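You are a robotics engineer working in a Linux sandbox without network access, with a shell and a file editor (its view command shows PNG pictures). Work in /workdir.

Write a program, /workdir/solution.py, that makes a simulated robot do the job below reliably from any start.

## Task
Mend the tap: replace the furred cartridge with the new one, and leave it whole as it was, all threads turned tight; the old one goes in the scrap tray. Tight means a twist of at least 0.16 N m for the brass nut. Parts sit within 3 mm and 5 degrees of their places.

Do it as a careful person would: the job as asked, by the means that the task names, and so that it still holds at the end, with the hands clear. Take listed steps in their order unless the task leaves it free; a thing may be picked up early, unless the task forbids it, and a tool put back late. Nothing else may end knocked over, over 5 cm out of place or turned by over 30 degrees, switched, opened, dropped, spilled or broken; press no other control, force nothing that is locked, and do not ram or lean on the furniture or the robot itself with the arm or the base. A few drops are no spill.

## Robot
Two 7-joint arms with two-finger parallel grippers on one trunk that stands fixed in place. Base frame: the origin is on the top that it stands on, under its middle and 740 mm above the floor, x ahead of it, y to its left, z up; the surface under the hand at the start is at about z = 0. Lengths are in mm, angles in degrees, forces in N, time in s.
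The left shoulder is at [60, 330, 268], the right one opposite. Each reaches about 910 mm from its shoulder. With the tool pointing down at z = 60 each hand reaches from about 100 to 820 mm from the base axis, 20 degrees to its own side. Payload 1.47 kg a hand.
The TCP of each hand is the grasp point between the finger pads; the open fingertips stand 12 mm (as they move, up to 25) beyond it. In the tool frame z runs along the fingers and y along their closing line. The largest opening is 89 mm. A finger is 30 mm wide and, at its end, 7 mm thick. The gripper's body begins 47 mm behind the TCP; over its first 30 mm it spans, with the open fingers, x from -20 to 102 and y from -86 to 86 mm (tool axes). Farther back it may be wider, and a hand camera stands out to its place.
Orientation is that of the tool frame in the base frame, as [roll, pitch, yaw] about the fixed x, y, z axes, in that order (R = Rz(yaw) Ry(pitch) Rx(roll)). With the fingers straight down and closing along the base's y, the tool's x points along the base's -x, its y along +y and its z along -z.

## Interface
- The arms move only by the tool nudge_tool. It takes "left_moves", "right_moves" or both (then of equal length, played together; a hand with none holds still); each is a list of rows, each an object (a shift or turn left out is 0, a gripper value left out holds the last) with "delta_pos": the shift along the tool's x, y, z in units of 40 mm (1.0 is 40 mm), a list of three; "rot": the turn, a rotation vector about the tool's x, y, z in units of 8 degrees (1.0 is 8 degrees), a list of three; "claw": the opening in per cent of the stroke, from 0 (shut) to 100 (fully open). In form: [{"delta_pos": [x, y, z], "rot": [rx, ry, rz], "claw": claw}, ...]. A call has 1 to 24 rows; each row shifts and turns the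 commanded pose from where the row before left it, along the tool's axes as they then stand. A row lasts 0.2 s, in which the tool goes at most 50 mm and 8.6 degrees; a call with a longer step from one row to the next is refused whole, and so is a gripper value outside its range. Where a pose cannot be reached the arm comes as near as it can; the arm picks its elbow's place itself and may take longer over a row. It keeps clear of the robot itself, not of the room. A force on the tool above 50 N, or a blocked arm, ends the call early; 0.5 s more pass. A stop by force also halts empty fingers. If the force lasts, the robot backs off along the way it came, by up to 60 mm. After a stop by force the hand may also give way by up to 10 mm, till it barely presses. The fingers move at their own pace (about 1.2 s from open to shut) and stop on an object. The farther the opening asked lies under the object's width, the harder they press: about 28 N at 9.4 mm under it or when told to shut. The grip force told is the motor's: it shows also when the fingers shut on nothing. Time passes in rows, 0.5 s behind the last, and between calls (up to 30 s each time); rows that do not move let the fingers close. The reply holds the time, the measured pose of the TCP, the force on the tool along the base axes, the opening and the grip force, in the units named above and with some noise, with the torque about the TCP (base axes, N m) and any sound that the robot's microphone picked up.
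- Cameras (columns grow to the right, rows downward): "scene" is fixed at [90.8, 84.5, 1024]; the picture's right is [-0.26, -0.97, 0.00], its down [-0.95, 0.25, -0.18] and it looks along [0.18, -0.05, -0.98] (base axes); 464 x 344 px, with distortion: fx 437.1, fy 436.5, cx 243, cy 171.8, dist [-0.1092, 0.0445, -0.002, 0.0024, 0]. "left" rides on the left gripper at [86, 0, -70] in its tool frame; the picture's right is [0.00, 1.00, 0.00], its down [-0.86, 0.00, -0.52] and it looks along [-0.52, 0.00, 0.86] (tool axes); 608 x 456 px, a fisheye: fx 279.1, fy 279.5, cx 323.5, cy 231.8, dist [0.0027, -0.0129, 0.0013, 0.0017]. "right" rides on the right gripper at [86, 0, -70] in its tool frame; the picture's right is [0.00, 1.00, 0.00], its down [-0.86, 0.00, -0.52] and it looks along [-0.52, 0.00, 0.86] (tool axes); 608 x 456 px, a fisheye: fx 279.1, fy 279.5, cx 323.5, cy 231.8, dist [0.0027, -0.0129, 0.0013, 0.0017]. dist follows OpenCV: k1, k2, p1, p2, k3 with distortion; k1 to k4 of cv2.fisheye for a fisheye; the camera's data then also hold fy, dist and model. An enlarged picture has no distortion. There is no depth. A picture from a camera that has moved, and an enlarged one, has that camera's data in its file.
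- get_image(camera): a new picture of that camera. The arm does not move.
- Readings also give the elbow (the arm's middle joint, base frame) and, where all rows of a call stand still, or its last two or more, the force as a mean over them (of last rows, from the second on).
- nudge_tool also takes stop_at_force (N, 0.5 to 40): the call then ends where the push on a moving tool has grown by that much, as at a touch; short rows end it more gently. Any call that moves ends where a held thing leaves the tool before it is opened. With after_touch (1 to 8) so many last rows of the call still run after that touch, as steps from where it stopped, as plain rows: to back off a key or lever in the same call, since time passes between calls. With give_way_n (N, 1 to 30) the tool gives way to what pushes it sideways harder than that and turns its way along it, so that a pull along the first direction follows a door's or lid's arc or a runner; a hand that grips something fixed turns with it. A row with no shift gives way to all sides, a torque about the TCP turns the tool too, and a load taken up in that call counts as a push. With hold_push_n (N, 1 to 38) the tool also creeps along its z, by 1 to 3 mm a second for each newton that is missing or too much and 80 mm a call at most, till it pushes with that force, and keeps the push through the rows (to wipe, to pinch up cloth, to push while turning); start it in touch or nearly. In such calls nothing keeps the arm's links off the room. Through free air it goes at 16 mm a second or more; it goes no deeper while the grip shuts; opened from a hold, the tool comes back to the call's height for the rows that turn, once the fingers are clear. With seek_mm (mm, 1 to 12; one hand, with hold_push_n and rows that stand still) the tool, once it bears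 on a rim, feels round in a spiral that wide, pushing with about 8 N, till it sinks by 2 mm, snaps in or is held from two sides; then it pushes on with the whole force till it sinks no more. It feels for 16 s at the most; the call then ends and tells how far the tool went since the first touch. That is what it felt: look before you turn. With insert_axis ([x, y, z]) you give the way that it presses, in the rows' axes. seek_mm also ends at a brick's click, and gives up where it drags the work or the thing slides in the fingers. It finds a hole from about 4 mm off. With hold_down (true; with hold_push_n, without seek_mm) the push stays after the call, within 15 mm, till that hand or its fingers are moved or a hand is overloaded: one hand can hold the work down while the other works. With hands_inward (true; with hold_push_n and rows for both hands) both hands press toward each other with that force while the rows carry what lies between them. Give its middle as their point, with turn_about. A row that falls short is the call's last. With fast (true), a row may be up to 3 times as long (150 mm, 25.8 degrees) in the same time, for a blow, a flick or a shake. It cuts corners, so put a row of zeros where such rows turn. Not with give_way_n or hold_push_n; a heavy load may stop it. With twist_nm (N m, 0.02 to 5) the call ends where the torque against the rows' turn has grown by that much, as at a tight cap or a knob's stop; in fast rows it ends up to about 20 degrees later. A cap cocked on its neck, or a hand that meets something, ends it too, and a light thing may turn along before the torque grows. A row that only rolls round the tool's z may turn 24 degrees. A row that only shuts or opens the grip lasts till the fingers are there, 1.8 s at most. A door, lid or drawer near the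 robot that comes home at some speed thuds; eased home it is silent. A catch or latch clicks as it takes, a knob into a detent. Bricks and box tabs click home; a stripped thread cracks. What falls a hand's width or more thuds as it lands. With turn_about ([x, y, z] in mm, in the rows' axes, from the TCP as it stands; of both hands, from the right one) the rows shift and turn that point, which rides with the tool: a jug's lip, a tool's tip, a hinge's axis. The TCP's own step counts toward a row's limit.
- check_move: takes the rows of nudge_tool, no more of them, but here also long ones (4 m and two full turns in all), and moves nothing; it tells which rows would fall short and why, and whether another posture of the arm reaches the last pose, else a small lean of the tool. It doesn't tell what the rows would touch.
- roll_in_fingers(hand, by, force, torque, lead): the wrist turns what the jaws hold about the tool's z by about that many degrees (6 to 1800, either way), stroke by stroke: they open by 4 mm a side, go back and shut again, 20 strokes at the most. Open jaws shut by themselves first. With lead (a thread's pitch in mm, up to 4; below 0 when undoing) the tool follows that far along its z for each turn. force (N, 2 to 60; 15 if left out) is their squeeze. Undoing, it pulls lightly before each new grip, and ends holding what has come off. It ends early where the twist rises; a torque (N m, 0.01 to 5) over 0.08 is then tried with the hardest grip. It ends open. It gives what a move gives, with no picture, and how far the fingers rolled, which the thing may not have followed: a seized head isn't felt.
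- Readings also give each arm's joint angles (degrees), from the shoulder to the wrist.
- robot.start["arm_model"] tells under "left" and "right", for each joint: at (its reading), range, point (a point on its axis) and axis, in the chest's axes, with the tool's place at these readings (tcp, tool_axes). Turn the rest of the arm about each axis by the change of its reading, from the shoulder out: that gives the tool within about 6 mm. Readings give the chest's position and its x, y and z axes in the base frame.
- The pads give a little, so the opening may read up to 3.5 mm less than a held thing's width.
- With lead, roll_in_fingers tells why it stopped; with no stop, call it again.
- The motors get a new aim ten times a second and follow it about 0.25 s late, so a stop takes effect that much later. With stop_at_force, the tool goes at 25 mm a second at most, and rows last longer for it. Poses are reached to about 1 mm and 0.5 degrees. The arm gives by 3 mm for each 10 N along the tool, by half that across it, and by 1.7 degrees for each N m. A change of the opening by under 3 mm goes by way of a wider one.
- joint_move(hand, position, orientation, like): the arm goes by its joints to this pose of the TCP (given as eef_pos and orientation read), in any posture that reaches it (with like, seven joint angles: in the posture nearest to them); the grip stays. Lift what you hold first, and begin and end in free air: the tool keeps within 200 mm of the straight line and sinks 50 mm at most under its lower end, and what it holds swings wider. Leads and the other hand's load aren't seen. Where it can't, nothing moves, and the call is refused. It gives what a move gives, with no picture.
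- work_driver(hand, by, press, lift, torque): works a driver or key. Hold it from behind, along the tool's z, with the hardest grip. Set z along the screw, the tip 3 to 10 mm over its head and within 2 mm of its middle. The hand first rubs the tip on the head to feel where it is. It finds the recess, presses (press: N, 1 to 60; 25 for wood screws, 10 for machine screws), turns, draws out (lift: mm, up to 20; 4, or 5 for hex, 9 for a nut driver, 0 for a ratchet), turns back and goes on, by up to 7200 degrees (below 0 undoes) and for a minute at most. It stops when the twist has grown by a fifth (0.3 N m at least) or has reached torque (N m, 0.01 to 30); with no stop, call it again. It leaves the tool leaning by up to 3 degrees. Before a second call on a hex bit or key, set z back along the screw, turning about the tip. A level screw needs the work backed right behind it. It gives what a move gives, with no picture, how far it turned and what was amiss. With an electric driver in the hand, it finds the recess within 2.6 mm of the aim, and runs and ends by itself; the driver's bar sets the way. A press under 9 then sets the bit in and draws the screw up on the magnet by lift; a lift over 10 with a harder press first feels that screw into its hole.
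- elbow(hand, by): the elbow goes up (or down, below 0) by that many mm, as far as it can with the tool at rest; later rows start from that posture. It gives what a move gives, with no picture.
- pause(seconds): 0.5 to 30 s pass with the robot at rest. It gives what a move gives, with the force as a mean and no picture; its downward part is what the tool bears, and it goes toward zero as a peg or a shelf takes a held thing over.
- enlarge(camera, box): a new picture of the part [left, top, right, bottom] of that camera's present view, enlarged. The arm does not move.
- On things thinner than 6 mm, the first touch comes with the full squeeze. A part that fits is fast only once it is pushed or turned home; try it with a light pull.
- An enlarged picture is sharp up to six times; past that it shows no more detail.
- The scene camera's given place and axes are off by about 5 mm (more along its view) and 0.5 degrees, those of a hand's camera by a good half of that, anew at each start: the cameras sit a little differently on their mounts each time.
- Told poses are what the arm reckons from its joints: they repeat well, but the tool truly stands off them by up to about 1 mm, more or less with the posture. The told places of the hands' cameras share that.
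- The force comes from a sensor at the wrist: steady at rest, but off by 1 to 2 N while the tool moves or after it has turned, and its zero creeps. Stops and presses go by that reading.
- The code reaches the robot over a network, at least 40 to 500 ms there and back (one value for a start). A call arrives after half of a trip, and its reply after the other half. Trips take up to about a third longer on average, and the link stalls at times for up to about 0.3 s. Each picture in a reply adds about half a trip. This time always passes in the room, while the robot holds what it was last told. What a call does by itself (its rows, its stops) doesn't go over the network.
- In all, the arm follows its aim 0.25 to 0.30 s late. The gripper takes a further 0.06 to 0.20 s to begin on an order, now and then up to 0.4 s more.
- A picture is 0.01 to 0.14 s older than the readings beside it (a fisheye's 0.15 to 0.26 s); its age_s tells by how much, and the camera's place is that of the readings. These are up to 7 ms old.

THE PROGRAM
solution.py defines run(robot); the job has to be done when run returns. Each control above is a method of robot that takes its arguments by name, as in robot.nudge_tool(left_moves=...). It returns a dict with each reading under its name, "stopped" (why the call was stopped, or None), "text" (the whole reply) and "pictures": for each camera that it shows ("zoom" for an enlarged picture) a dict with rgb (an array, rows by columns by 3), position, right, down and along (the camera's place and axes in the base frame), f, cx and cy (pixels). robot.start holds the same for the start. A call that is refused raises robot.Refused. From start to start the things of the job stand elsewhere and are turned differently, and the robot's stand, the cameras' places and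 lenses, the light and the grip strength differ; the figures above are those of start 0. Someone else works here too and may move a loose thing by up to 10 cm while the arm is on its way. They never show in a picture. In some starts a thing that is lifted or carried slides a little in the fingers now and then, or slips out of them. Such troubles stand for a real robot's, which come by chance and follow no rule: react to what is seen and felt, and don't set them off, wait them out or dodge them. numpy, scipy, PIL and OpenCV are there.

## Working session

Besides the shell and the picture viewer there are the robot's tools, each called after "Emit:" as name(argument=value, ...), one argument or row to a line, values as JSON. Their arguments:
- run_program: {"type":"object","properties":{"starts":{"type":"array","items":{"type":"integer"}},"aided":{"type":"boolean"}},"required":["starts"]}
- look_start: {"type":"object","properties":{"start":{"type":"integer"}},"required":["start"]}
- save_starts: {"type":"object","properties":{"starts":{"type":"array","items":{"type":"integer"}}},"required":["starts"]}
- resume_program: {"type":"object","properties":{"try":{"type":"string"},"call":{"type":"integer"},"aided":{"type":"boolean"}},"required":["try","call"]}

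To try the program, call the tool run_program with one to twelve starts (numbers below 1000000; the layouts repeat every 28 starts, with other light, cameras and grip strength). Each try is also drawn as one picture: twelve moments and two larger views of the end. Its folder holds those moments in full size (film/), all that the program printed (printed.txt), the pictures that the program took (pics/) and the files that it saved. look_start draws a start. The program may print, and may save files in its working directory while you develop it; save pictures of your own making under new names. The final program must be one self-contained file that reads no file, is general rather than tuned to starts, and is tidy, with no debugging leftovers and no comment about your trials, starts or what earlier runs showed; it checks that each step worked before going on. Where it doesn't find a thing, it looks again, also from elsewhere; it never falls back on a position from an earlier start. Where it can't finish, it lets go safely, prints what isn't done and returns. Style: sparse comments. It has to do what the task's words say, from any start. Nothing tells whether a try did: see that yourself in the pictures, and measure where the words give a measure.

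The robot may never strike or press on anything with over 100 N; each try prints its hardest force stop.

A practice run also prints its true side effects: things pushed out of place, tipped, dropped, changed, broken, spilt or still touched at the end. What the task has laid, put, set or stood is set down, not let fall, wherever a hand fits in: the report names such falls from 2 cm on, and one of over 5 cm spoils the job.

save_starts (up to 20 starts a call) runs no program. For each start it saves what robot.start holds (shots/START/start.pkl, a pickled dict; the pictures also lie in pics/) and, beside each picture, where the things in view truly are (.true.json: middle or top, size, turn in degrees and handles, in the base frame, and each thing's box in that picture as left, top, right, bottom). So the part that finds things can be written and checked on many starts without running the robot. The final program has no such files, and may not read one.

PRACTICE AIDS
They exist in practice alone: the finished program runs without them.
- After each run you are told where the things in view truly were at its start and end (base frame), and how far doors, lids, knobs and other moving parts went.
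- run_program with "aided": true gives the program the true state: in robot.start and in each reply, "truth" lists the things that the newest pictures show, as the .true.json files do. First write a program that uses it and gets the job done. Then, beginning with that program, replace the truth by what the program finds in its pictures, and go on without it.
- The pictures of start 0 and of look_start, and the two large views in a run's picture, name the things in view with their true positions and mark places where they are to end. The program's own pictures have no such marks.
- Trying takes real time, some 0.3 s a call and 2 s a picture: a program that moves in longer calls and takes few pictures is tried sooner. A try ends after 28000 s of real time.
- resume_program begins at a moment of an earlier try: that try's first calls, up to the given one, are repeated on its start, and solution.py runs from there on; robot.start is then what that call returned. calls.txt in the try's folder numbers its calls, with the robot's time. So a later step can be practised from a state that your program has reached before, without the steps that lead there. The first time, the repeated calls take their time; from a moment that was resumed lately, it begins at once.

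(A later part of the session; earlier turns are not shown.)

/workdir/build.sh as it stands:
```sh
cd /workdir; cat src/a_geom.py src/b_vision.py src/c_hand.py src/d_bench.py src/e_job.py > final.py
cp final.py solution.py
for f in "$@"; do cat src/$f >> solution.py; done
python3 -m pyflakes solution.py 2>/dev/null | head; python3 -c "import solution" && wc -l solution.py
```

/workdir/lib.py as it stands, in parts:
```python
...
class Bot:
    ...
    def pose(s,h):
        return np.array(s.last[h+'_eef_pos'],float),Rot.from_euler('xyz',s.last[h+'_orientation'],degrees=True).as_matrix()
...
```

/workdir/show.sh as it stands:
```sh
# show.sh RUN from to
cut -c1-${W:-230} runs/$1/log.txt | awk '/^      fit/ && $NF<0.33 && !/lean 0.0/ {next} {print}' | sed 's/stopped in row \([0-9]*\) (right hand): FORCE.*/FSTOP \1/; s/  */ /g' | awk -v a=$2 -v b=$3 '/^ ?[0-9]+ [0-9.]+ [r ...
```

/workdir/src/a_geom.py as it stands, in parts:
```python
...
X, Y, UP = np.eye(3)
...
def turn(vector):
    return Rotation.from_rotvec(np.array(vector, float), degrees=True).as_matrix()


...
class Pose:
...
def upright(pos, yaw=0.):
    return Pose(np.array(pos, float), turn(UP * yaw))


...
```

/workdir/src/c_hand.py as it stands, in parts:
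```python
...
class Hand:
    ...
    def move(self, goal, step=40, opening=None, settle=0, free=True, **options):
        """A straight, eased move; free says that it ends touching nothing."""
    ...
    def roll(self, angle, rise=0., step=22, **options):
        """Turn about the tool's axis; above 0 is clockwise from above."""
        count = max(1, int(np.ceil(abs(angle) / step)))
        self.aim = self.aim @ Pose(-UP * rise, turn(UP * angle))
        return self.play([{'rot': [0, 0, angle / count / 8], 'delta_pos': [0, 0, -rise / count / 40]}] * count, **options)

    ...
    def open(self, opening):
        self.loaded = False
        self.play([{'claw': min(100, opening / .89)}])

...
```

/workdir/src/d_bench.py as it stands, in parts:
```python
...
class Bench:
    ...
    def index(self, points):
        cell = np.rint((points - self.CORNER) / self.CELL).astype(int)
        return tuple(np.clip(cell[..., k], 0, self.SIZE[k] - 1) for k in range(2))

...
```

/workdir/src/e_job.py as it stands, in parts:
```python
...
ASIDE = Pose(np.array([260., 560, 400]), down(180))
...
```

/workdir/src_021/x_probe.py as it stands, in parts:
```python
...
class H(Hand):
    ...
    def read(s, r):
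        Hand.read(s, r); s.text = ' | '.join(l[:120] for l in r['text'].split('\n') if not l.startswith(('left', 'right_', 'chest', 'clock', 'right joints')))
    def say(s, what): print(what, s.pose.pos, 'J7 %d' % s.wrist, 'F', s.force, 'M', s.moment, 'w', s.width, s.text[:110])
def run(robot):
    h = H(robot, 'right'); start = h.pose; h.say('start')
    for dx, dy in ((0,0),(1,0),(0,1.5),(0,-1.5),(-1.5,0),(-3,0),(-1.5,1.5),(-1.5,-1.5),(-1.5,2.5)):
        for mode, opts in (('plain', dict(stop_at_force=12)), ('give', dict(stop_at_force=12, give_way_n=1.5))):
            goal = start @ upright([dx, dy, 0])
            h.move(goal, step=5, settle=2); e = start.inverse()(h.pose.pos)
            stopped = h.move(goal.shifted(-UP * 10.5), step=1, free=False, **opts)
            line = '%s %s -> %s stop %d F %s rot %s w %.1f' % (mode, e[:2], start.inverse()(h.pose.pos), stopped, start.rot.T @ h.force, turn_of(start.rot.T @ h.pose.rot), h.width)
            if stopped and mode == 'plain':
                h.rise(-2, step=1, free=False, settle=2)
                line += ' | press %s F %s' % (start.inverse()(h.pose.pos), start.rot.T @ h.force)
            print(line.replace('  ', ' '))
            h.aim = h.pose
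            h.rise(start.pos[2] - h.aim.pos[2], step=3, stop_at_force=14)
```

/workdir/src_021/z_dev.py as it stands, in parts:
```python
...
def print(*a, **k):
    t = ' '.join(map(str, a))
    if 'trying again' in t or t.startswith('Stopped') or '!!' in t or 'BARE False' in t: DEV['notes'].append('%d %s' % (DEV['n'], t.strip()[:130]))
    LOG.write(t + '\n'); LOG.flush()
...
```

```bash
cd /workdir && sh show.sh 025_start62 122 136 | cut -c1-210;  sh show.sh 025_start62 226 260 | cut -c1-210; sh show.sh 025_start62 295 335 | cut -c1-210
```

```text
122 253.4 r [ 167.8 -119.1 40.3] e [0. 0.1 0. ] yaw 92.3 lean 0.1 F [ 0.1 -0.1 -0.2] M [0.02 0.02 0. ] w 62.3 J7 -24 
!! pretend
124 258.4 r [ 168.3 -120.2 133.4] e [ 0.54 -0.02 0.4 ] yaw 92.3 lean 0.2 F [ 0. 0.3 -0.2] M [-0.04 0. 0. ] w 63.4 J7 -24 
 fit n=125 pos [ 168.05 -120.4 -0.33] lean 0.6 yaw 92.3 match 0.81
 fit n=125 pos [ 168.04 -120.37 31.59] lean 179.4 yaw 92.3 match 0.46
 SEEN nut [ 168.04 -120.37 16.17] yaw 92.3 lean 0.6 true [168.0, -121.0, 17.0] yaw -54.0 tilt 0 @258
## take nut cpu 15
126 259.8 r [ 168.2 -120.2 133.3] e [ 0.15 0.2 -0.1 ] yaw 92.3 lean 0.4 F [0.1 0.3 0. ] M [-0.04 0.02 0. ] w 63.4 J7 -24 
127 264.6 r [ 168.4 -120.4 35.8] e [ 0.35 0. -0.18] yaw 92.3 lean 0.3 F [0.3 0. 0.1] M [0.01 0.05 0. ] w 63.4 J7 -24 
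128 266.7 r [ 168.3 -120.4 35.8] e [ 0.13 0. -0.12] yaw 92.3 lean 0.3 F [-0.1 -0.3 -0.1] M [ 0.06 -0.04 0. ] w 46.8 J7 -24 
129 269.7 r [ 167.3 -120.2 260.2] e [-0.87 0.2 -0.93] yaw 92.3 lean 0.2 F [ 0.1 0.1 -1. ] M [-0.02 0.01 0. ] w 46.8 J7 -24 
## tip_up nut cpu 15
## park nut cpu 15
132 278.3 r [ 443.8 -419.4 261.1] e [-0.46 0.63 -0.03] yaw 92.3 lean 0.4 F [-0.2 0.2 -0.6] M [-0.03 -0.03 0. ] w 46.8 J7 -73 
 BARE True (array([ 444., -420., 0.]), 34.91906810393447)
134 284.4 r [ 443.9 -419.5 141. ] e [-0.36 0.53 44.87] yaw 92.3 lean 0.4 F [ 0.5 -0.3 0.2] M [0.05 0.08 0.01] w 0.0 J7 -70 heard: thud | stopped in row 24 (right hand): the held thing left the tool; the command
nut: it slipped out of the fingers; trying again
## let_go cpu 20
135 286.2 r [ 443.9 -419.5 140.9] e [ 0. 0. -0.1] yaw 92.3 lean 0.4 F [ 0.3 -0.6 -0.4] M [0.08 0.06 0.01] w 63.7 J7 -70 
136 288.5 r [ 444.2 -419.7 245.1] e [ 0.3 -0.2 0.1] yaw 92.3 lean 0.4 F [ 0.2 -0.5 -0.1] M [0.08 0.03 0. ] w 63.7 J7 -73 
## search nut cpu 20
226 484.7 r [ 168.5 -119.7 48.4] e [ 0.46 0.62 -0.1 ] yaw 92.2 lean 0.8 F [ 0.6 0.1 -1.2] M [-0.02 0.09 0. ] w 46.8 J7 -29 
227 487.4 r [ 168.2 -119.2 35.9] e [ 0.16 1.12 13.4 ] yaw 92.2 lean 0.8 F [-0.1 0.1 -0.5] M [ 0.03 -0.03 0.01] w 46.8 J7 -29 FSTOP 10
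228 488.6 r [ 168.2 -119.3 35.9] e [ 0. -0.1 0. ] yaw 92.2 lean 0.8 F [-0.3 0. 0.3] M [ 0. -0.03 0. ] w 62.3 J7 -29 
!! for real
230 493.9 r [ 168.1 -119.1 134.1] e [ 0.02 -0.26 1.1 ] yaw 92.2 lean 0.0 F [-0.1 -0.1 -0.4] M [ 0.01 -0.02 0. ] w 63.4 J7 -28 
 fit n=231 pos [ 168.6 -118.72 33.21] lean 180.0 yaw 92.2 match 0.68
 fit n=231 pos [ 168.58 -119.2 -0.29] lean 0.4 yaw 92.2 match 0.45
 SEEN nut [ 168.61 -118.76 16.71] yaw 92.2 lean 180.0 true [168.0, -119.0, 17.0] yaw 59.0 tilt 180 @487
## take nut cpu 37
232 495.2 r [ 168.9 -118.4 133.8] e [ 0.27 0.41 -0.3 ] yaw 92.2 lean 0.0 F [ 0. -0.1 -0.1] M [0.02 0. 0.01] w 63.4 J7 -28 
233 500.1 r [ 168.8 -118.6 35.9] e [ 0.17 0.21 -0.62] yaw 92.2 lean 0.0 F [0.1 0.1 0. ] M [-0.02 0.02 0. ] w 63.4 J7 -29 
234 502.1 r [ 168.7 -118.6 36. ] e [ 0.01 0.14 -0.31] yaw 92.1 lean 0.3 F [0.3 0. 0.1] M [0.01 0.08 0. ] w 46.8 J7 -28 
235 505.0 r [ 167.5 -119.6 254. ] e [-1.19 -0.86 -6.79] yaw 92.1 lean 0.2 F [0.1 0. 0.1] M [-0.01 0.01 0. ] w 0.0 J7 -28 heard: thud | stopped in row 12 (right hand): the held thing left the tool; the commanded
nut: it slipped out of the fingers; trying again
## let_go cpu 37
236 506.9 r [ 167.5 -119.6 254. ] e [0. 0. 0.] yaw 92.1 lean 0.2 F [ 0.4 -0.1 -0.1] M [0.02 0.05 0.01] w 63.7 J7 -28 
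237 507.7 r [ 167.5 -119.6 254. ] e [0. 0. 0.] yaw 92.1 lean 0.2 F [-0.1 0. -0.1] M [ 0. -0.02 0.01] w 63.7 J7 -28 
## search nut cpu 37
238 511.0 r [ 240.6 -120.2 400. ] e [ 0.6 -0.44 0. ] yaw 165.3 lean 20.0 F [ 0.3 -0.3 0. ] M [ 0.04 0.01 -0.03] w 88.6 J7 -103 
 fit n=241 pos [ 173.7 -109.26 -6.31] lean 0.4 yaw 92.2 match 0.43
 fit n=241 pos [ 172.33 -109.78 32.96] lean 180.0 yaw -87.8 match 0.86
243 519.1 r [ 188.1 -111.9 282.5] e [15.79 -2.1 37.5 ] yaw -28.5 lean 12.4 F [ 0.1 0.2 -0.4] M [0.01 0.03 0.01] w 63.7 J7 61 
244 522.0 r [ 172.4 -109.4 246. ] e [0.09 0.4 1. ] yaw -87.9 lean 0.2 F [ 1. -0.1 -0.5] M [0.01 0.15 0. ] w 63.7 J7 112 
245 527.4 r [ 172.3 -108.9 132.2] e [-0.01 0.9 -0.8 ] yaw -88.0 lean 0.2 F [-0.2 -0.1 0.1] M [ 0.02 -0.03 0. ] w 63.7 J7 111 
246 528.3 r [ 172.4 -108.9 132.3] e [ 0.09 0.9 -0.7 ] yaw -88.0 lean 0.2 F [-0.1 0.1 0.1] M [-0.02 -0.01 0. ] w 63.7 J7 111 
 fit n=247 pos [ 171.57 -109.87 33.59] lean 179.7 yaw -87.8 match 0.72
 fit n=247 pos [ 171.52 -109.46 0.79] lean 0.2 yaw -87.8 match 0.44
 SEEN nut [ 171.59 -109.78 17.09] yaw -87.8 lean 179.7 true [171.0, -110.0, 17.0] yaw 49.0 tilt 180 @528
## take nut cpu 40
248 529.8 r [ 171.5 -109.5 132.3] e [-0.11 0.18 -0.52] yaw -88.0 lean 0.2 F [ 0.4 0.1 -0.1] M [-0.02 0.06 0. ] w 63.7 J7 111 
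249 535.0 r [ 171.5 -110.1 36.7] e [-0.11 -0.42 -0.2 ] yaw -88.1 lean 0.2 F [-0.1 0. -0.1] M [ 0. -0.01 0. ] w 63.7 J7 127 
250 537.0 r [ 171.5 -110. 36.7] e [-0.08 -0.21 -0.15] yaw -87.9 lean 0.2 F [ 0.2 0. -0.1] M [0.01 0. 0.01] w 47.5 J7 126 
251 540.1 r [ 171.4 -110. 260.8] e [-0.18 -0.21 -0.31] yaw -87.9 lean 0.2 F [-0.1 0.2 -0.9] M [-0.04 -0.01 0. ] w 47.5 J7 127 
## tip_up nut cpu 40
## park nut cpu 40
254 551.4 r [ 444.2 -418.7 261. ] e [ 0.11 1.08 -0.11] yaw 91.8 lean 0.1 F [-0.1 -0.1 -1.1] M [ 0.02 -0.01 0. ] w 47.2 J7 -72 
255 552.7 r [ 444.1 -418.7 260.3] e [ 0.01 1.08 -0.81] yaw 92.3 lean 0.1 F [-0.2 0. -1.2] M [ 0. -0.02 0. ] w 47.2 J7 -73 
 BARE True (array([ 444., -420., 0.]), 34.91906810393447)
257 556.2 r [ 444.8 -420.6 200.2] e [ 0.71 -0.82 104.09] yaw 92.3 lean 0.2 F [ 0. 0.1 -0.5] M [-0.01 0.01 -0.01] w 0.0 J7 -71 heard: thud | stopped in row 14 (right hand): the held thing left the tool; the comm
nut: it slipped out of the fingers; trying again
## let_go cpu 46
258 558.1 r [ 445.1 -420.4 201. ] e [0.3 0.2 0.8] yaw 92.3 lean 0.2 F [ 0.4 -0.1 -0.1] M [0.01 0.05 0. ] w 63.7 J7 -71 
259 559.8 r [ 444.7 -420. 246.1] e [-0.1 0.6 1.1] yaw 92.3 lean 0.1 F [ 0. 0.6 -0.1] M [-0.08 0.01 0. ] w 63.7 J7 -73 
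## search nut cpu 46
260 563.0 r [ 419.9 -399.5 399.4] e [-0.1 0.5 -0.6] yaw 164.8 lean 20.3 F [ 0.3 -0.5 0. ] M [ 0.05 -0.02 -0.03] w 88.9 J7 -137 
 fit n=262 pos [ 445.77 -420.88 -0.72] lean 0.4 yaw 92.2 match 0.43
 fit n=262 pos [ 445.44 -420.86 33.38] lean 179.5 yaw -87.8 match 0.68
295 642.8 r [ 445. -435.8 33.7] e [-0.1 0. -0.1] yaw 92.8 lean 70.1 F [ 0.1 -0.2 0.2] M [-0.02 0.01 0.01] w 62.6 J7 -109 
296 644.9 r [ 447.3 -491.9 54.4] e [-0.03 0.27 0.18] yaw 92.9 lean 70.1 F [ 0.1 -0.2 0. ] M [0. 0.01 0.02] w 62.6 J7 -110 
297 646.8 r [ 447.1 -491.4 194.2] e [-0.2 0.5 -0.2] yaw 92.9 lean 70.0 F [ 0.1 0.2 -0.3] M [0.02 0.01 0.02] w 62.6 J7 -101 
298 649.9 r [ 446.4 -492.2 244.5] e [-0.8 -0.55 -0.5 ] yaw 92.3 lean 0.1 F [-0.1 0. -0.1] M [ 0.01 0.02 -0.01] w 62.6 J7 -84 
300 651.6 r [ 444.2 -420.9 244.9] e [-0.31 0.25 -0.1 ] yaw 92.3 lean 0.1 F [-0.1 0.1 -0.2] M [0. 0.01 0. ] w 62.6 J7 -77 
301 657.1 r [ 444.4 -421.2 131.5] e [-0.11 -0.05 -1.5 ] yaw 92.3 lean 0.1 F [ 0.3 0.2 -0.2] M [-0.02 0.04 0. ] w 62.6 J7 -75 
302 658.0 r [ 444.4 -421.1 131.6] e [-0.11 0.05 -1.4 ] yaw 92.3 lean 0.1 F [ 0. -0.1 -0.2] M [0.01 0. 0. ] w 62.6 J7 -75 
 fit n=303 pos [ 443.46 -439.12 22.62] lean 89.9 yaw 159.3 match 0.67
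 fit n=303 pos [ 442.18 -406.48 23.56] lean 90.7 yaw 105.7 match 0.49
 SEEN nut [ 442.82 -422.63 22.64] yaw 159.3 lean 89.9 true [442.0, -422.0, 24.0] yaw 2.0 tilt 90 @658
## take nut cpu 51
304 659.3 r [ 442.4 -423.3 131.7] e [-0.42 -0.67 -0.95] yaw 92.3 lean 0.1 F [ 0.3 -0.1 -0.2] M [0.02 0.04 0. ] w 62.6 J7 -75 
305 664.4 r [ 443.1 -423.4 31.3] e [ 0.28 -0.77 -0.65] yaw 92.3 lean 0.1 F [-0.3 -0.1 0.2] M [ 0.01 -0.06 0.01] w 62.6 J7 -68 
306 666.4 r [ 443. -423.5 31.3] e [ 0.11 -0.68 -0.49] yaw 92.3 lean 0.1 F [0.3 0.2 0.6] M [-0.04 0.05 0.01] w 47.2 J7 -68 
307 669.3 r [ 442.6 -422.4 244.9] e [-0.29 0.42 -0.1 ] yaw 92.3 lean 0.1 F [ 0.1 0. -1.1] M [-0.01 0.01 0. ] w 47.2 J7 -77 
## tip_up nut cpu 51
## park nut cpu 51
310 676.2 r [ 444.3 -421.1 244.6] e [ 0.12 -0.23 -0.4 ] yaw 92.3 lean 0.1 F [ 0.1 -0.4 -1.3] M [0.05 0.01 0. ] w 47.2 J7 -77 
 BARE True (array([ 444., -420., 0.]), 34.91906810393447)
312 680.0 r [ 444.2 -421.5 178. ] e [ 0.02 -0.63 85.59] yaw 92.3 lean 0.1 F [ 0. 0. -0.1] M [ 0. 0. -0.01] w 0.0 J7 -76 heard: thud | stopped in row 16 (right hand): the held thing left the tool; the commanded 
nut: it slipped out of the fingers; trying again
## let_go cpu 57
313 681.7 r [ 444.2 -421.6 177.8] e [ 0. -0.1 -0.2] yaw 92.3 lean 0.1 F [ 0. -0.1 -0.1] M [0.02 0.01 0. ] w 63.4 J7 -76 
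314 683.6 r [ 444. -421.2 245. ] e [-0.2 0.3 0. ] yaw 92.3 lean 0.1 F [-0.1 0.4 -0.5] M [-0.05 0. 0. ] w 63.4 J7 -77 
## search nut cpu 57
315 686.9 r [ 421. -400.3 399.6] e [ 1. -0.3 -0.4] yaw 164.7 lean 20.0 F [ 0.3 -0.2 -0.2] M [ 0.03 0.02 -0.02] w 88.9 J7 -142 
 fit n=317 pos [ 340.75 -138.5 25.32] lean 87.9 yaw -179.0 match 0.54
 fit n=318 pos [340.99 186.69 24.57] lean 92.5 yaw 177.7 match 0.41
 fit n=319 pos [384.84 365.31 25.64] lean 94.1 yaw 1.7 match 0.38
321 692.7 r [ 323.7 -138.9 244.9] e [-0.57 -0. -0.1 ] yaw -178.4 lean 0.2 F [ 0.2 -0.1 0.4] M [ 0.02 0. -0.02] w 62.6 J7 -118 
322 698.2 r [ 324.3 -138.7 132.1] e [ 0.03 0.2 -0.9 ] yaw -178.5 lean 0.2 F [ 0.1 -0.1 -0.4] M [0.03 0.02 0. ] w 62.6 J7 -116 
323 699.0 r [ 324.3 -138.7 132.3] e [ 0.03 0.2 -0.7 ] yaw -178.5 lean 0.2 F [-0.2 0.3 0.1] M [-0.05 -0.03 0. ] w 62.6 J7 -116 
 SEEN nut None None true [718.0, -278.0, 24.0] yaw -27.0 tilt 90 @699
## search nut cpu 60
325 701.5 r [ 323.8 -138.8 244.4] e [-0.48 0.05 -0.6 ] yaw -178.5 lean 0.0 F [-0.1 0. -0.1] M [ 0.01 -0.01 -0.01] w 62.6 J7 -117 
326 703.8 r [ 395.5 -139.1 400.3] e [-0.25 -0.6 0.3 ] yaw 164.9 lean 20.0 F [-0.3 -0.1 0. ] M [ 0.02 -0.03 -0.01] w 88.9 J7 -124 
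 fit n=328 pos [ 305.61 -130.95 23.3 ] lean 90.0 yaw 5.5 match 0.47
 fit n=330 pos [352.16 184.44 2.75] lean 0.3 yaw 92.2 match 0.36
 fit n=330 pos [334.57 213.69 35.28] lean 88.6 yaw 2.8 match 0.48
 fit n=330 pos [352.23 184.45 35. ] lean 179.6 yaw -87.8 match 0.43
 fit n=331 pos [366.43 241.62 21.78] lean 91.0 yaw 1.9 match 0.47
333 713.2 r [349.8 214.5 245.1] e [-1.25 0.07 0.1 ] yaw 2.7 lean 0.2 F [-0.3 0. -0.2] M [0. 0.01 0.04] w 62.6 J7 43 
334 718.7 r [350.4 219.7 146.9] e [-0.65 5.27 13.9 ] yaw 3.0 lean 1.6 F [ 0.3 -0.6 2.2] M [ 0.04 0.01 -0.01] w 63.4 J7 39 FSTOP 24
nut: the hand did not get there; trying again
## let_go cpu 63
335 719.8 r [349.7 219.8 145.9] e [-0.7 0.1 -1. ] yaw 3.0 lean 1.6 F [ 0. -0.1 0. ] M [0.01 0. 0. ] w 71.3 J7 39 
```

```bash
cd /workdir && grep -h "BARE False" runs/01[78]*/printed.txt runs/02*/log.txt | wc -l; for f in runs/018*/printed.txt runs/02[015]*/log.txt; do awk -v f=$f '/^## search/{p=$3; m=0; s=1} s&&/fit n=/{m=$NF; l=$0} s&&/SEEN/{if($0!~/None/){split(l,a,"lean "); printf "%s %s %d; ", p, m, a[2]}; s=0}' $f; done | tr ';' '\n' | sort | awk 'NF{printf "%s %s/%s, ", ($1!=p?"\n"$1:""), $2, $3; p=$1}'; python3 - <<'E'
p='src/x_probe.py'; s=open(p).read()
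s=s[:s.index("def run(robot)")]+'''def run(robot):
    h = H(robot, 'left'); h.say('start')
    def jm(pose, **k):
        try: r = robot.joint_move(hand='left', position=pose.pos.tolist(), orientation=Rotation.from_matrix(pose.rot).as_euler('xyz', degrees=True).tolist(), **k)
        except robot.Refused as e: print('refused', str(e)[:200]); return False
        h.read(r); h.aim = h.pose; print('   joints', r['left_joint angles'], r['left_elbow'], r['clock'], h.text[:150]); return True
    lever = Pose(np.array([370., -40, 365]), turn(90 * UP) @ turn(180 * X))
    for name, rot in (('down', turn(-90 * Y)), ('up', turn(90 * Y) @ turn(180 * X))):
        handle = lever @ Pose(np.array([110, 0, 8.5]), rot)
        if not jm(handle @ upright(-70 * UP)): continue
        h.say(name)
        print(h.move(handle, step=10)); h.say('in')
        print(h.roll(-180 if h.wrist > 0 else 180, step=12)); h.say('rolled')
        print(h.move(h.aim @ upright(-70 * UP), step=15)); h.say('back')
        robot.get_image(camera='scene')
        jm(ASIDE)
'''
open('src/x_probe.py','w').write(s)
E
sh build.sh x_probe.py
```

```text
8

cap 0.57/0,  0.61/0,  0.61/0,  0.87/0, 
lever 0.36/0,  0.60/0, 
new 0.75/0,  0.76/0,  0.76/0,  0.77/0,  0.77/0,  0.78/0,  0.78/0,  0.79/0,  0.79/0,  0.80/0,  0.80/0,  0.80/0,  0.80/0,  0.80/0,  0.80/0,  0.80/0,  0.81/0,  0.81/0,  0.81/0,  0.81/0,  0.82/0,  0.82/0,  0.82/0,  0.83/0,  0.83/0,  0.83/0,  0.83/0,  0.83/0,  0.84/0,  0.84/0,  0.86/0,  0.87/0, 
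nut 0.44/0,  0.46/0,  0.48/179,  0.49/179,  0.77/0,  0.80/89,  0.83/0, 
shroud 0.37/179,  0.38/179,  0.59/90, 
new 0.81/0, 1256 solution.py
```

Emit:
resume_program(
  try="025_start68",
  call=71,
  aided=true,
)

```text
start 68: the program ran to its end; ended at 185 s after 12 calls; force stops 0; side effects: mixer lever is still touched; picture: runs/026_start68/film.png
truly, at the start (base frame, mm): mixer tap middle [369.0, 139.0, 72.0], turned -93.0 degrees; new cartridge middle [212.0, -55.0, 50.0], turned -37.0 degrees; chrome shroud middle [367.0, 92.0, 146.0], turned -93.0 degrees; tap lever middle [369.0, 126.0, 181.0], turned -93.0 degrees; lever cap middle [367.0, 92.0, 198.0], turned -93.0 degrees; scrap tray top [405.0, -78.0, 12.0], turned 43.0 degrees; scrap tray middle [405.0, -78.0, 22.0], turned 43.0 degrees; mixer tap leaflet middle [615.0, 30.0, 133.0], turned -90.0 degrees; blue work board middle [338.0, 35.0, 4.0], turned -93.0 degrees
truly, at the end (base frame, mm): mixer tap middle [369.0, 139.0, 72.0], turned -93.0 degrees; new cartridge middle [212.0, -55.0, 50.0], turned -37.0 degrees; chrome shroud middle [367.0, 92.0, 146.0], turned -93.0 degrees; tap lever middle [370.0, -6.0, 354.0], turned -90.0 degrees; lever cap middle [335.0, -204.0, 15.0], turned -93.0 degrees; furred cartridge middle [367.0, 92.0, 159.0], turned -93.0 degrees; scrap tray top [405.0, -78.0, 12.0], turned 43.0 degrees; scrap tray middle [405.0, -78.0, 22.0], turned 43.0 degrees; blue work board middle [338.0, 35.0, 4.0], turned -93.0 degrees; mixer tap leaflet middle [615.0, 30.0, 133.0], turned -90.0 degrees
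start [260.7 559.7 400.1] J7 -163 F [-0.4  0.   0.1] M [ 0.01 -0.06  0.  ] w 88.9 1.65 times; it has an f, cx and cy of its own
   joints [2.6, -21.8, -13.5, 150.2, 79.6, 94.8, 51.0] [-1.0, 344.8, 559.1] 155.0 
down [370.2 139.6 356.5] J7 51 F [-0.5  0.   0.3] M [0.02 0.02 0.08] w 88.9 
False
in [370.5  70.4 356.7] J7 51 F [-0.2 -0.1  0.2] M [0.   0.01 0.04] w 88.9 
True
rolled [370.4  70.1 355.1] J7 175 F [-0.6 -0.1  0. ] M [-0.01 -0.01  0.09] w 88.9 
False
back [370.  139.8 354.9] J7 175 F [-0.4 -0.5  0. ] M [-0.02 -0.01  0.04] w 88.9 
   joints [-70.3, -32.8, 13.7, 117.3, 7.7, 94.6, 121.9] [33.2, 216.9, 541.9] 165.5 
   joints [37.5, -30.7, -43.6, 151.1, 72.4, 79.1, -125.3] [-11.0, 430.2, 539.1] 171.2 
up [369.6 140.1 356.2] J7 -125 F [0.  0.2 0.2] M [0.03 0.03 0.01] w 88.9 
False
in [370.8  69.9 356.5] J7 -129 F [0.  0.3 0. ] M [0.01 0.04 0.  ] w 88.9 
True
rolled [370.2  68.1 357.4] J7 -175 F [0.3 0.  0.1] M [ 0.04  0.   -0.05] w 88.9 
True
back [370.   72.1 358.5] J7 -175 F [ 0.1 -0.2 -0.1] M [ 0.    0.   -0.03] w 88.9 
   joints [-123.7, -51.5, 38.8, 114.7, 31.0, 107.2, 92.8] [201.1, 179.0, 482.1] 184.8
```

```bash
cd /workdir; ls; wc -l src/*; cat build.sh; cat src/a_geom.py src/c_hand.py
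```

```text
__pycache__
build.sh
dev.py
exp.py
final.py
last.sh
lib.py
mont.py
pics
runs
shapes_tmp.py
shots
show.sh
solution.py
src
src_017
src_018
src_021
start0
stat1.py
t1.py
t2.py
t2b.py
t3.py
t4.py
t5.py
t6.py
t7.py
t8.py
t9.py
v
   90 src/a_geom.py
  208 src/aided.py
  321 src/b_vision.py
  108 src/c_hand.py
  108 src/d_bench.py
  605 src/e_job.py
   24 src/x_probe.py
   18 src/x_reach.py
   19 src/x_survey.py
   77 src/z_dev.py
   29 src/z_flip.py
 1607 total
cd /workdir; cat src/a_geom.py src/b_vision.py src/c_hand.py src/d_bench.py src/e_job.py > final.py
cp final.py solution.py
for f in "$@"; do cat src/$f >> solution.py; done
python3 -m pyflakes solution.py 2>/dev/null | head; python3 -c "import solution" && wc -l solution.py
"""Replace the cartridge of a mixer tap, with the right hand and its camera."""
from contextlib import suppress
from dataclasses import dataclass, replace
from functools import cached_property, partial

import cv2
import numpy as np
from scipy import ndimage
from scipy.optimize import least_squares
from scipy.spatial.transform import Rotation

X, Y, UP = np.eye(3)
FLAT = X + Y


def turn(vector):
    return Rotation.from_rotvec(np.array(vector, float), degrees=True).as_matrix()


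def turn_of(rot):
    return Rotation.from_matrix(rot).as_rotvec(degrees=True)


def unit(v):
    return v / (np.linalg.norm(v, axis=-1, keepdims=True) + 1e-12)


def wrap(angle):
    return (angle + 180) % 360 - 180


def heading(v):
    return float(np.degrees(np.arctan2(v[1], v[0])))


def toward(yaw):
    return np.array([np.cos(np.radians(yaw)), np.sin(np.radians(yaw)), 0])


def down(yaw):
    """Fingers straight down, with the hand camera on the side that yaw names."""
    return turn(UP * yaw) @ np.diag([1., -1, -1])


@dataclass(frozen=True, eq=False)
class Pose:
    pos: np.ndarray
    rot: np.ndarray

    def __call__(self, points):
        return np.asarray(points, float) @ self.rot.T + self.pos

    def __matmul__(self, other):
        return Pose(self(other.pos), self.rot @ other.rot)

    def inverse(self):
        return Pose(-self.pos @ self.rot, self.rot.T)

    def shifted(self, by):
        return Pose(self.pos + by, self.rot)

    def at(self, height):
        return Pose(self.pos * FLAT + UP * height, self.rot)

    def near(self, other, mm, degrees):
        return np.linalg.norm(self.pos - other.pos) < mm and np.linalg.norm(turn_of(self.rot.T @ other.rot)) < degrees

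    @property
    def yaw(self):
        return heading(self.rot[:, 0])

    @property
    def lean(self):
        return float(np.degrees(np.arccos(np.clip(self.rot[2, 2], -1, 1))))

    @property
    def quarters(self):
        """0 when upright, 1 on its side, 2 upside down."""
        return round(self.lean / 90)


def upright(pos, yaw=0.):
    return Pose(np.array(pos, float), turn(UP * yaw))


def pitched(angle):
    """A turn of the tool about the closing line of its pads."""
    return Pose(12 * UP, turn(angle * Y)) @ upright(-12 * UP)


class Failed(Exception):
    """A step cannot be finished."""


class Retry(Exception):
    """The part is not where it should be; it has to be found and taken again."""


class Hand:
    """Moves in base coordinates, tracking the commanded pose to which the rows are relative."""

    def __init__(self, robot, side):
        self.robot, self.side = robot, side
        self.loaded = self.snapped = False
        self.mount_error = np.zeros(6)
        self.read(robot.start)
        self.aim, self.trust = self.pose, 1
        self.lens = View(robot.start['pictures'][side], self.mount_error)
        self.mount = self.pose.inverse() @ self.lens.told

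    def read(self, reply):
        def value(key):
            return np.array(reply[f'{self.side}_{key}'], float)

        self.pose = Pose(value('eef_pos'), Rotation.from_euler('xyz', value('orientation'), degrees=True).as_matrix())
        self.force, self.moment = value('contact_force'), value('moment')
        self.width, self.wrist = float(value('width')), value('joint angles')[6]
        self.snapped |= 'snap' in reply['text']

    def play(self, rows, **options):
        """Returns whether the rows were stopped early."""
        for i in range(0, len(rows), 24):
            reply = self.robot.nudge_tool(**{f'{self.side}_moves': rows[i:i + 24]}, **options)
            self.read(reply)
            stopped = bool(reply['stopped']) or 'out of reach' in reply['text']
            if stopped:
                self.aim, self.trust = self.pose, 0
                break
        if self.loaded and (self.width < 4 or 'left the' in str(reply['stopped'])):
            self.loaded = False
            raise Retry('it slipped out of the fingers')
        return stopped

    def spin(self, start, goal):
        """The turn from start to goal, the way round that suits the wrist's range."""
        spin = turn_of(start.rot.T @ goal.rot)
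        if abs(spin[2]) > 60 and abs(self.wrist + spin[2]) > 180:
            spin *= 1 - 360 / np.linalg.norm(spin)
        return spin

    def move(self, goal, step=40, opening=None, settle=0, free=True, **options):
        """A straight, eased move; free says that it ends touching nothing."""
        shift, spin = goal.pos - self.aim.pos, self.spin(self.aim, goal)
        count = max(np.linalg.norm(shift) / step, np.linalg.norm(spin) / 8, 1e-6)
        tail = [.4, .15, .04] if step > 6 and count > .3 else []
        body = max(count - sum(tail), 0)
        parts = np.array([body / np.ceil(body) for _ in range(int(np.ceil(body)))] + tail)
        rows, rot = [], self.aim.rot
        for part in parts / parts.sum():
            rows.append({'delta_pos': (rot.T @ shift * part / 40).tolist(), 'rot': (spin * part / 8).tolist()})
            rot = rot @ turn(spin * part)
        if opening is not None:
            rows[0]['claw'] = min(100, opening / .89)
        self.aim = goal
        stopped = self.play(rows + [{'delta_pos': [0, 0, 0]}] * settle, **options)
        if free and not stopped:
            self.trust = min(self.trust + 1, 4)
            self.aim = Pose(goal.pos + (self.pose.pos - goal.pos) / self.trust,
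                            goal.rot @ turn(turn_of(goal.rot.T @ self.pose.rot) / self.trust))
        return stopped

    def rise(self, height, **options):
        return self.move(self.aim.shifted(UP * height), **options)

    def roll(self, angle, rise=0., step=22, **options):
        """Turn about the tool's axis; above 0 is clockwise from above."""
        count = max(1, int(np.ceil(abs(angle) / step)))
        self.aim = self.aim @ Pose(-UP * rise, turn(UP * angle))
        return self.play([{'rot': [0, 0, angle / count / 8], 'delta_pos': [0, 0, -rise / count / 40]}] * count, **options)

    def reaches(self, poses):
        rows = [{'delta_pos': (a.rot.T @ (b.pos - a.pos) / 40).tolist(), 'rot': (turn_of(a.rot.T @ b.rot) / 8).tolist()}
                for a, b in zip([self.aim, *poses], poses)]
        rows[0]['rot'] = (self.spin(self.aim, poses[0]) / 8).tolist()
        return 'fall short' not in self.robot.check_move(**{f'{self.side}_moves': rows})['text']

    def open(self, opening):
        self.loaded = False
        self.play([{'claw': min(100, opening / .89)}])

    def shut(self, width):
        self.play([{'claw': 0}])
        if not width - 4 < self.width < width + 2.5:
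            raise Retry('the fingers did not close on it')
        self.loaded = True

    def picture(self):
        return View(self.robot.get_image(camera=self.side)['pictures'][self.side], self.mount_error)

    def zoom(self, point, radius):
        local = (self.pose @ self.mount).inverse()(point)
        size = np.array(self.lens.rgb.shape[1::-1])
        half = np.clip(self.lens.focal[0] * np.arctan(radius / np.linalg.norm(local)), 40, 190)
        middle = np.clip(self.lens.project(self.lens.told(local)), half, size - half)
        box = [int(v) for v in (*(middle - half), *(middle + half))]
        return View(self.robot.enlarge(camera=self.side, box=box)['pictures']['zoom'], self.mount_error)
```

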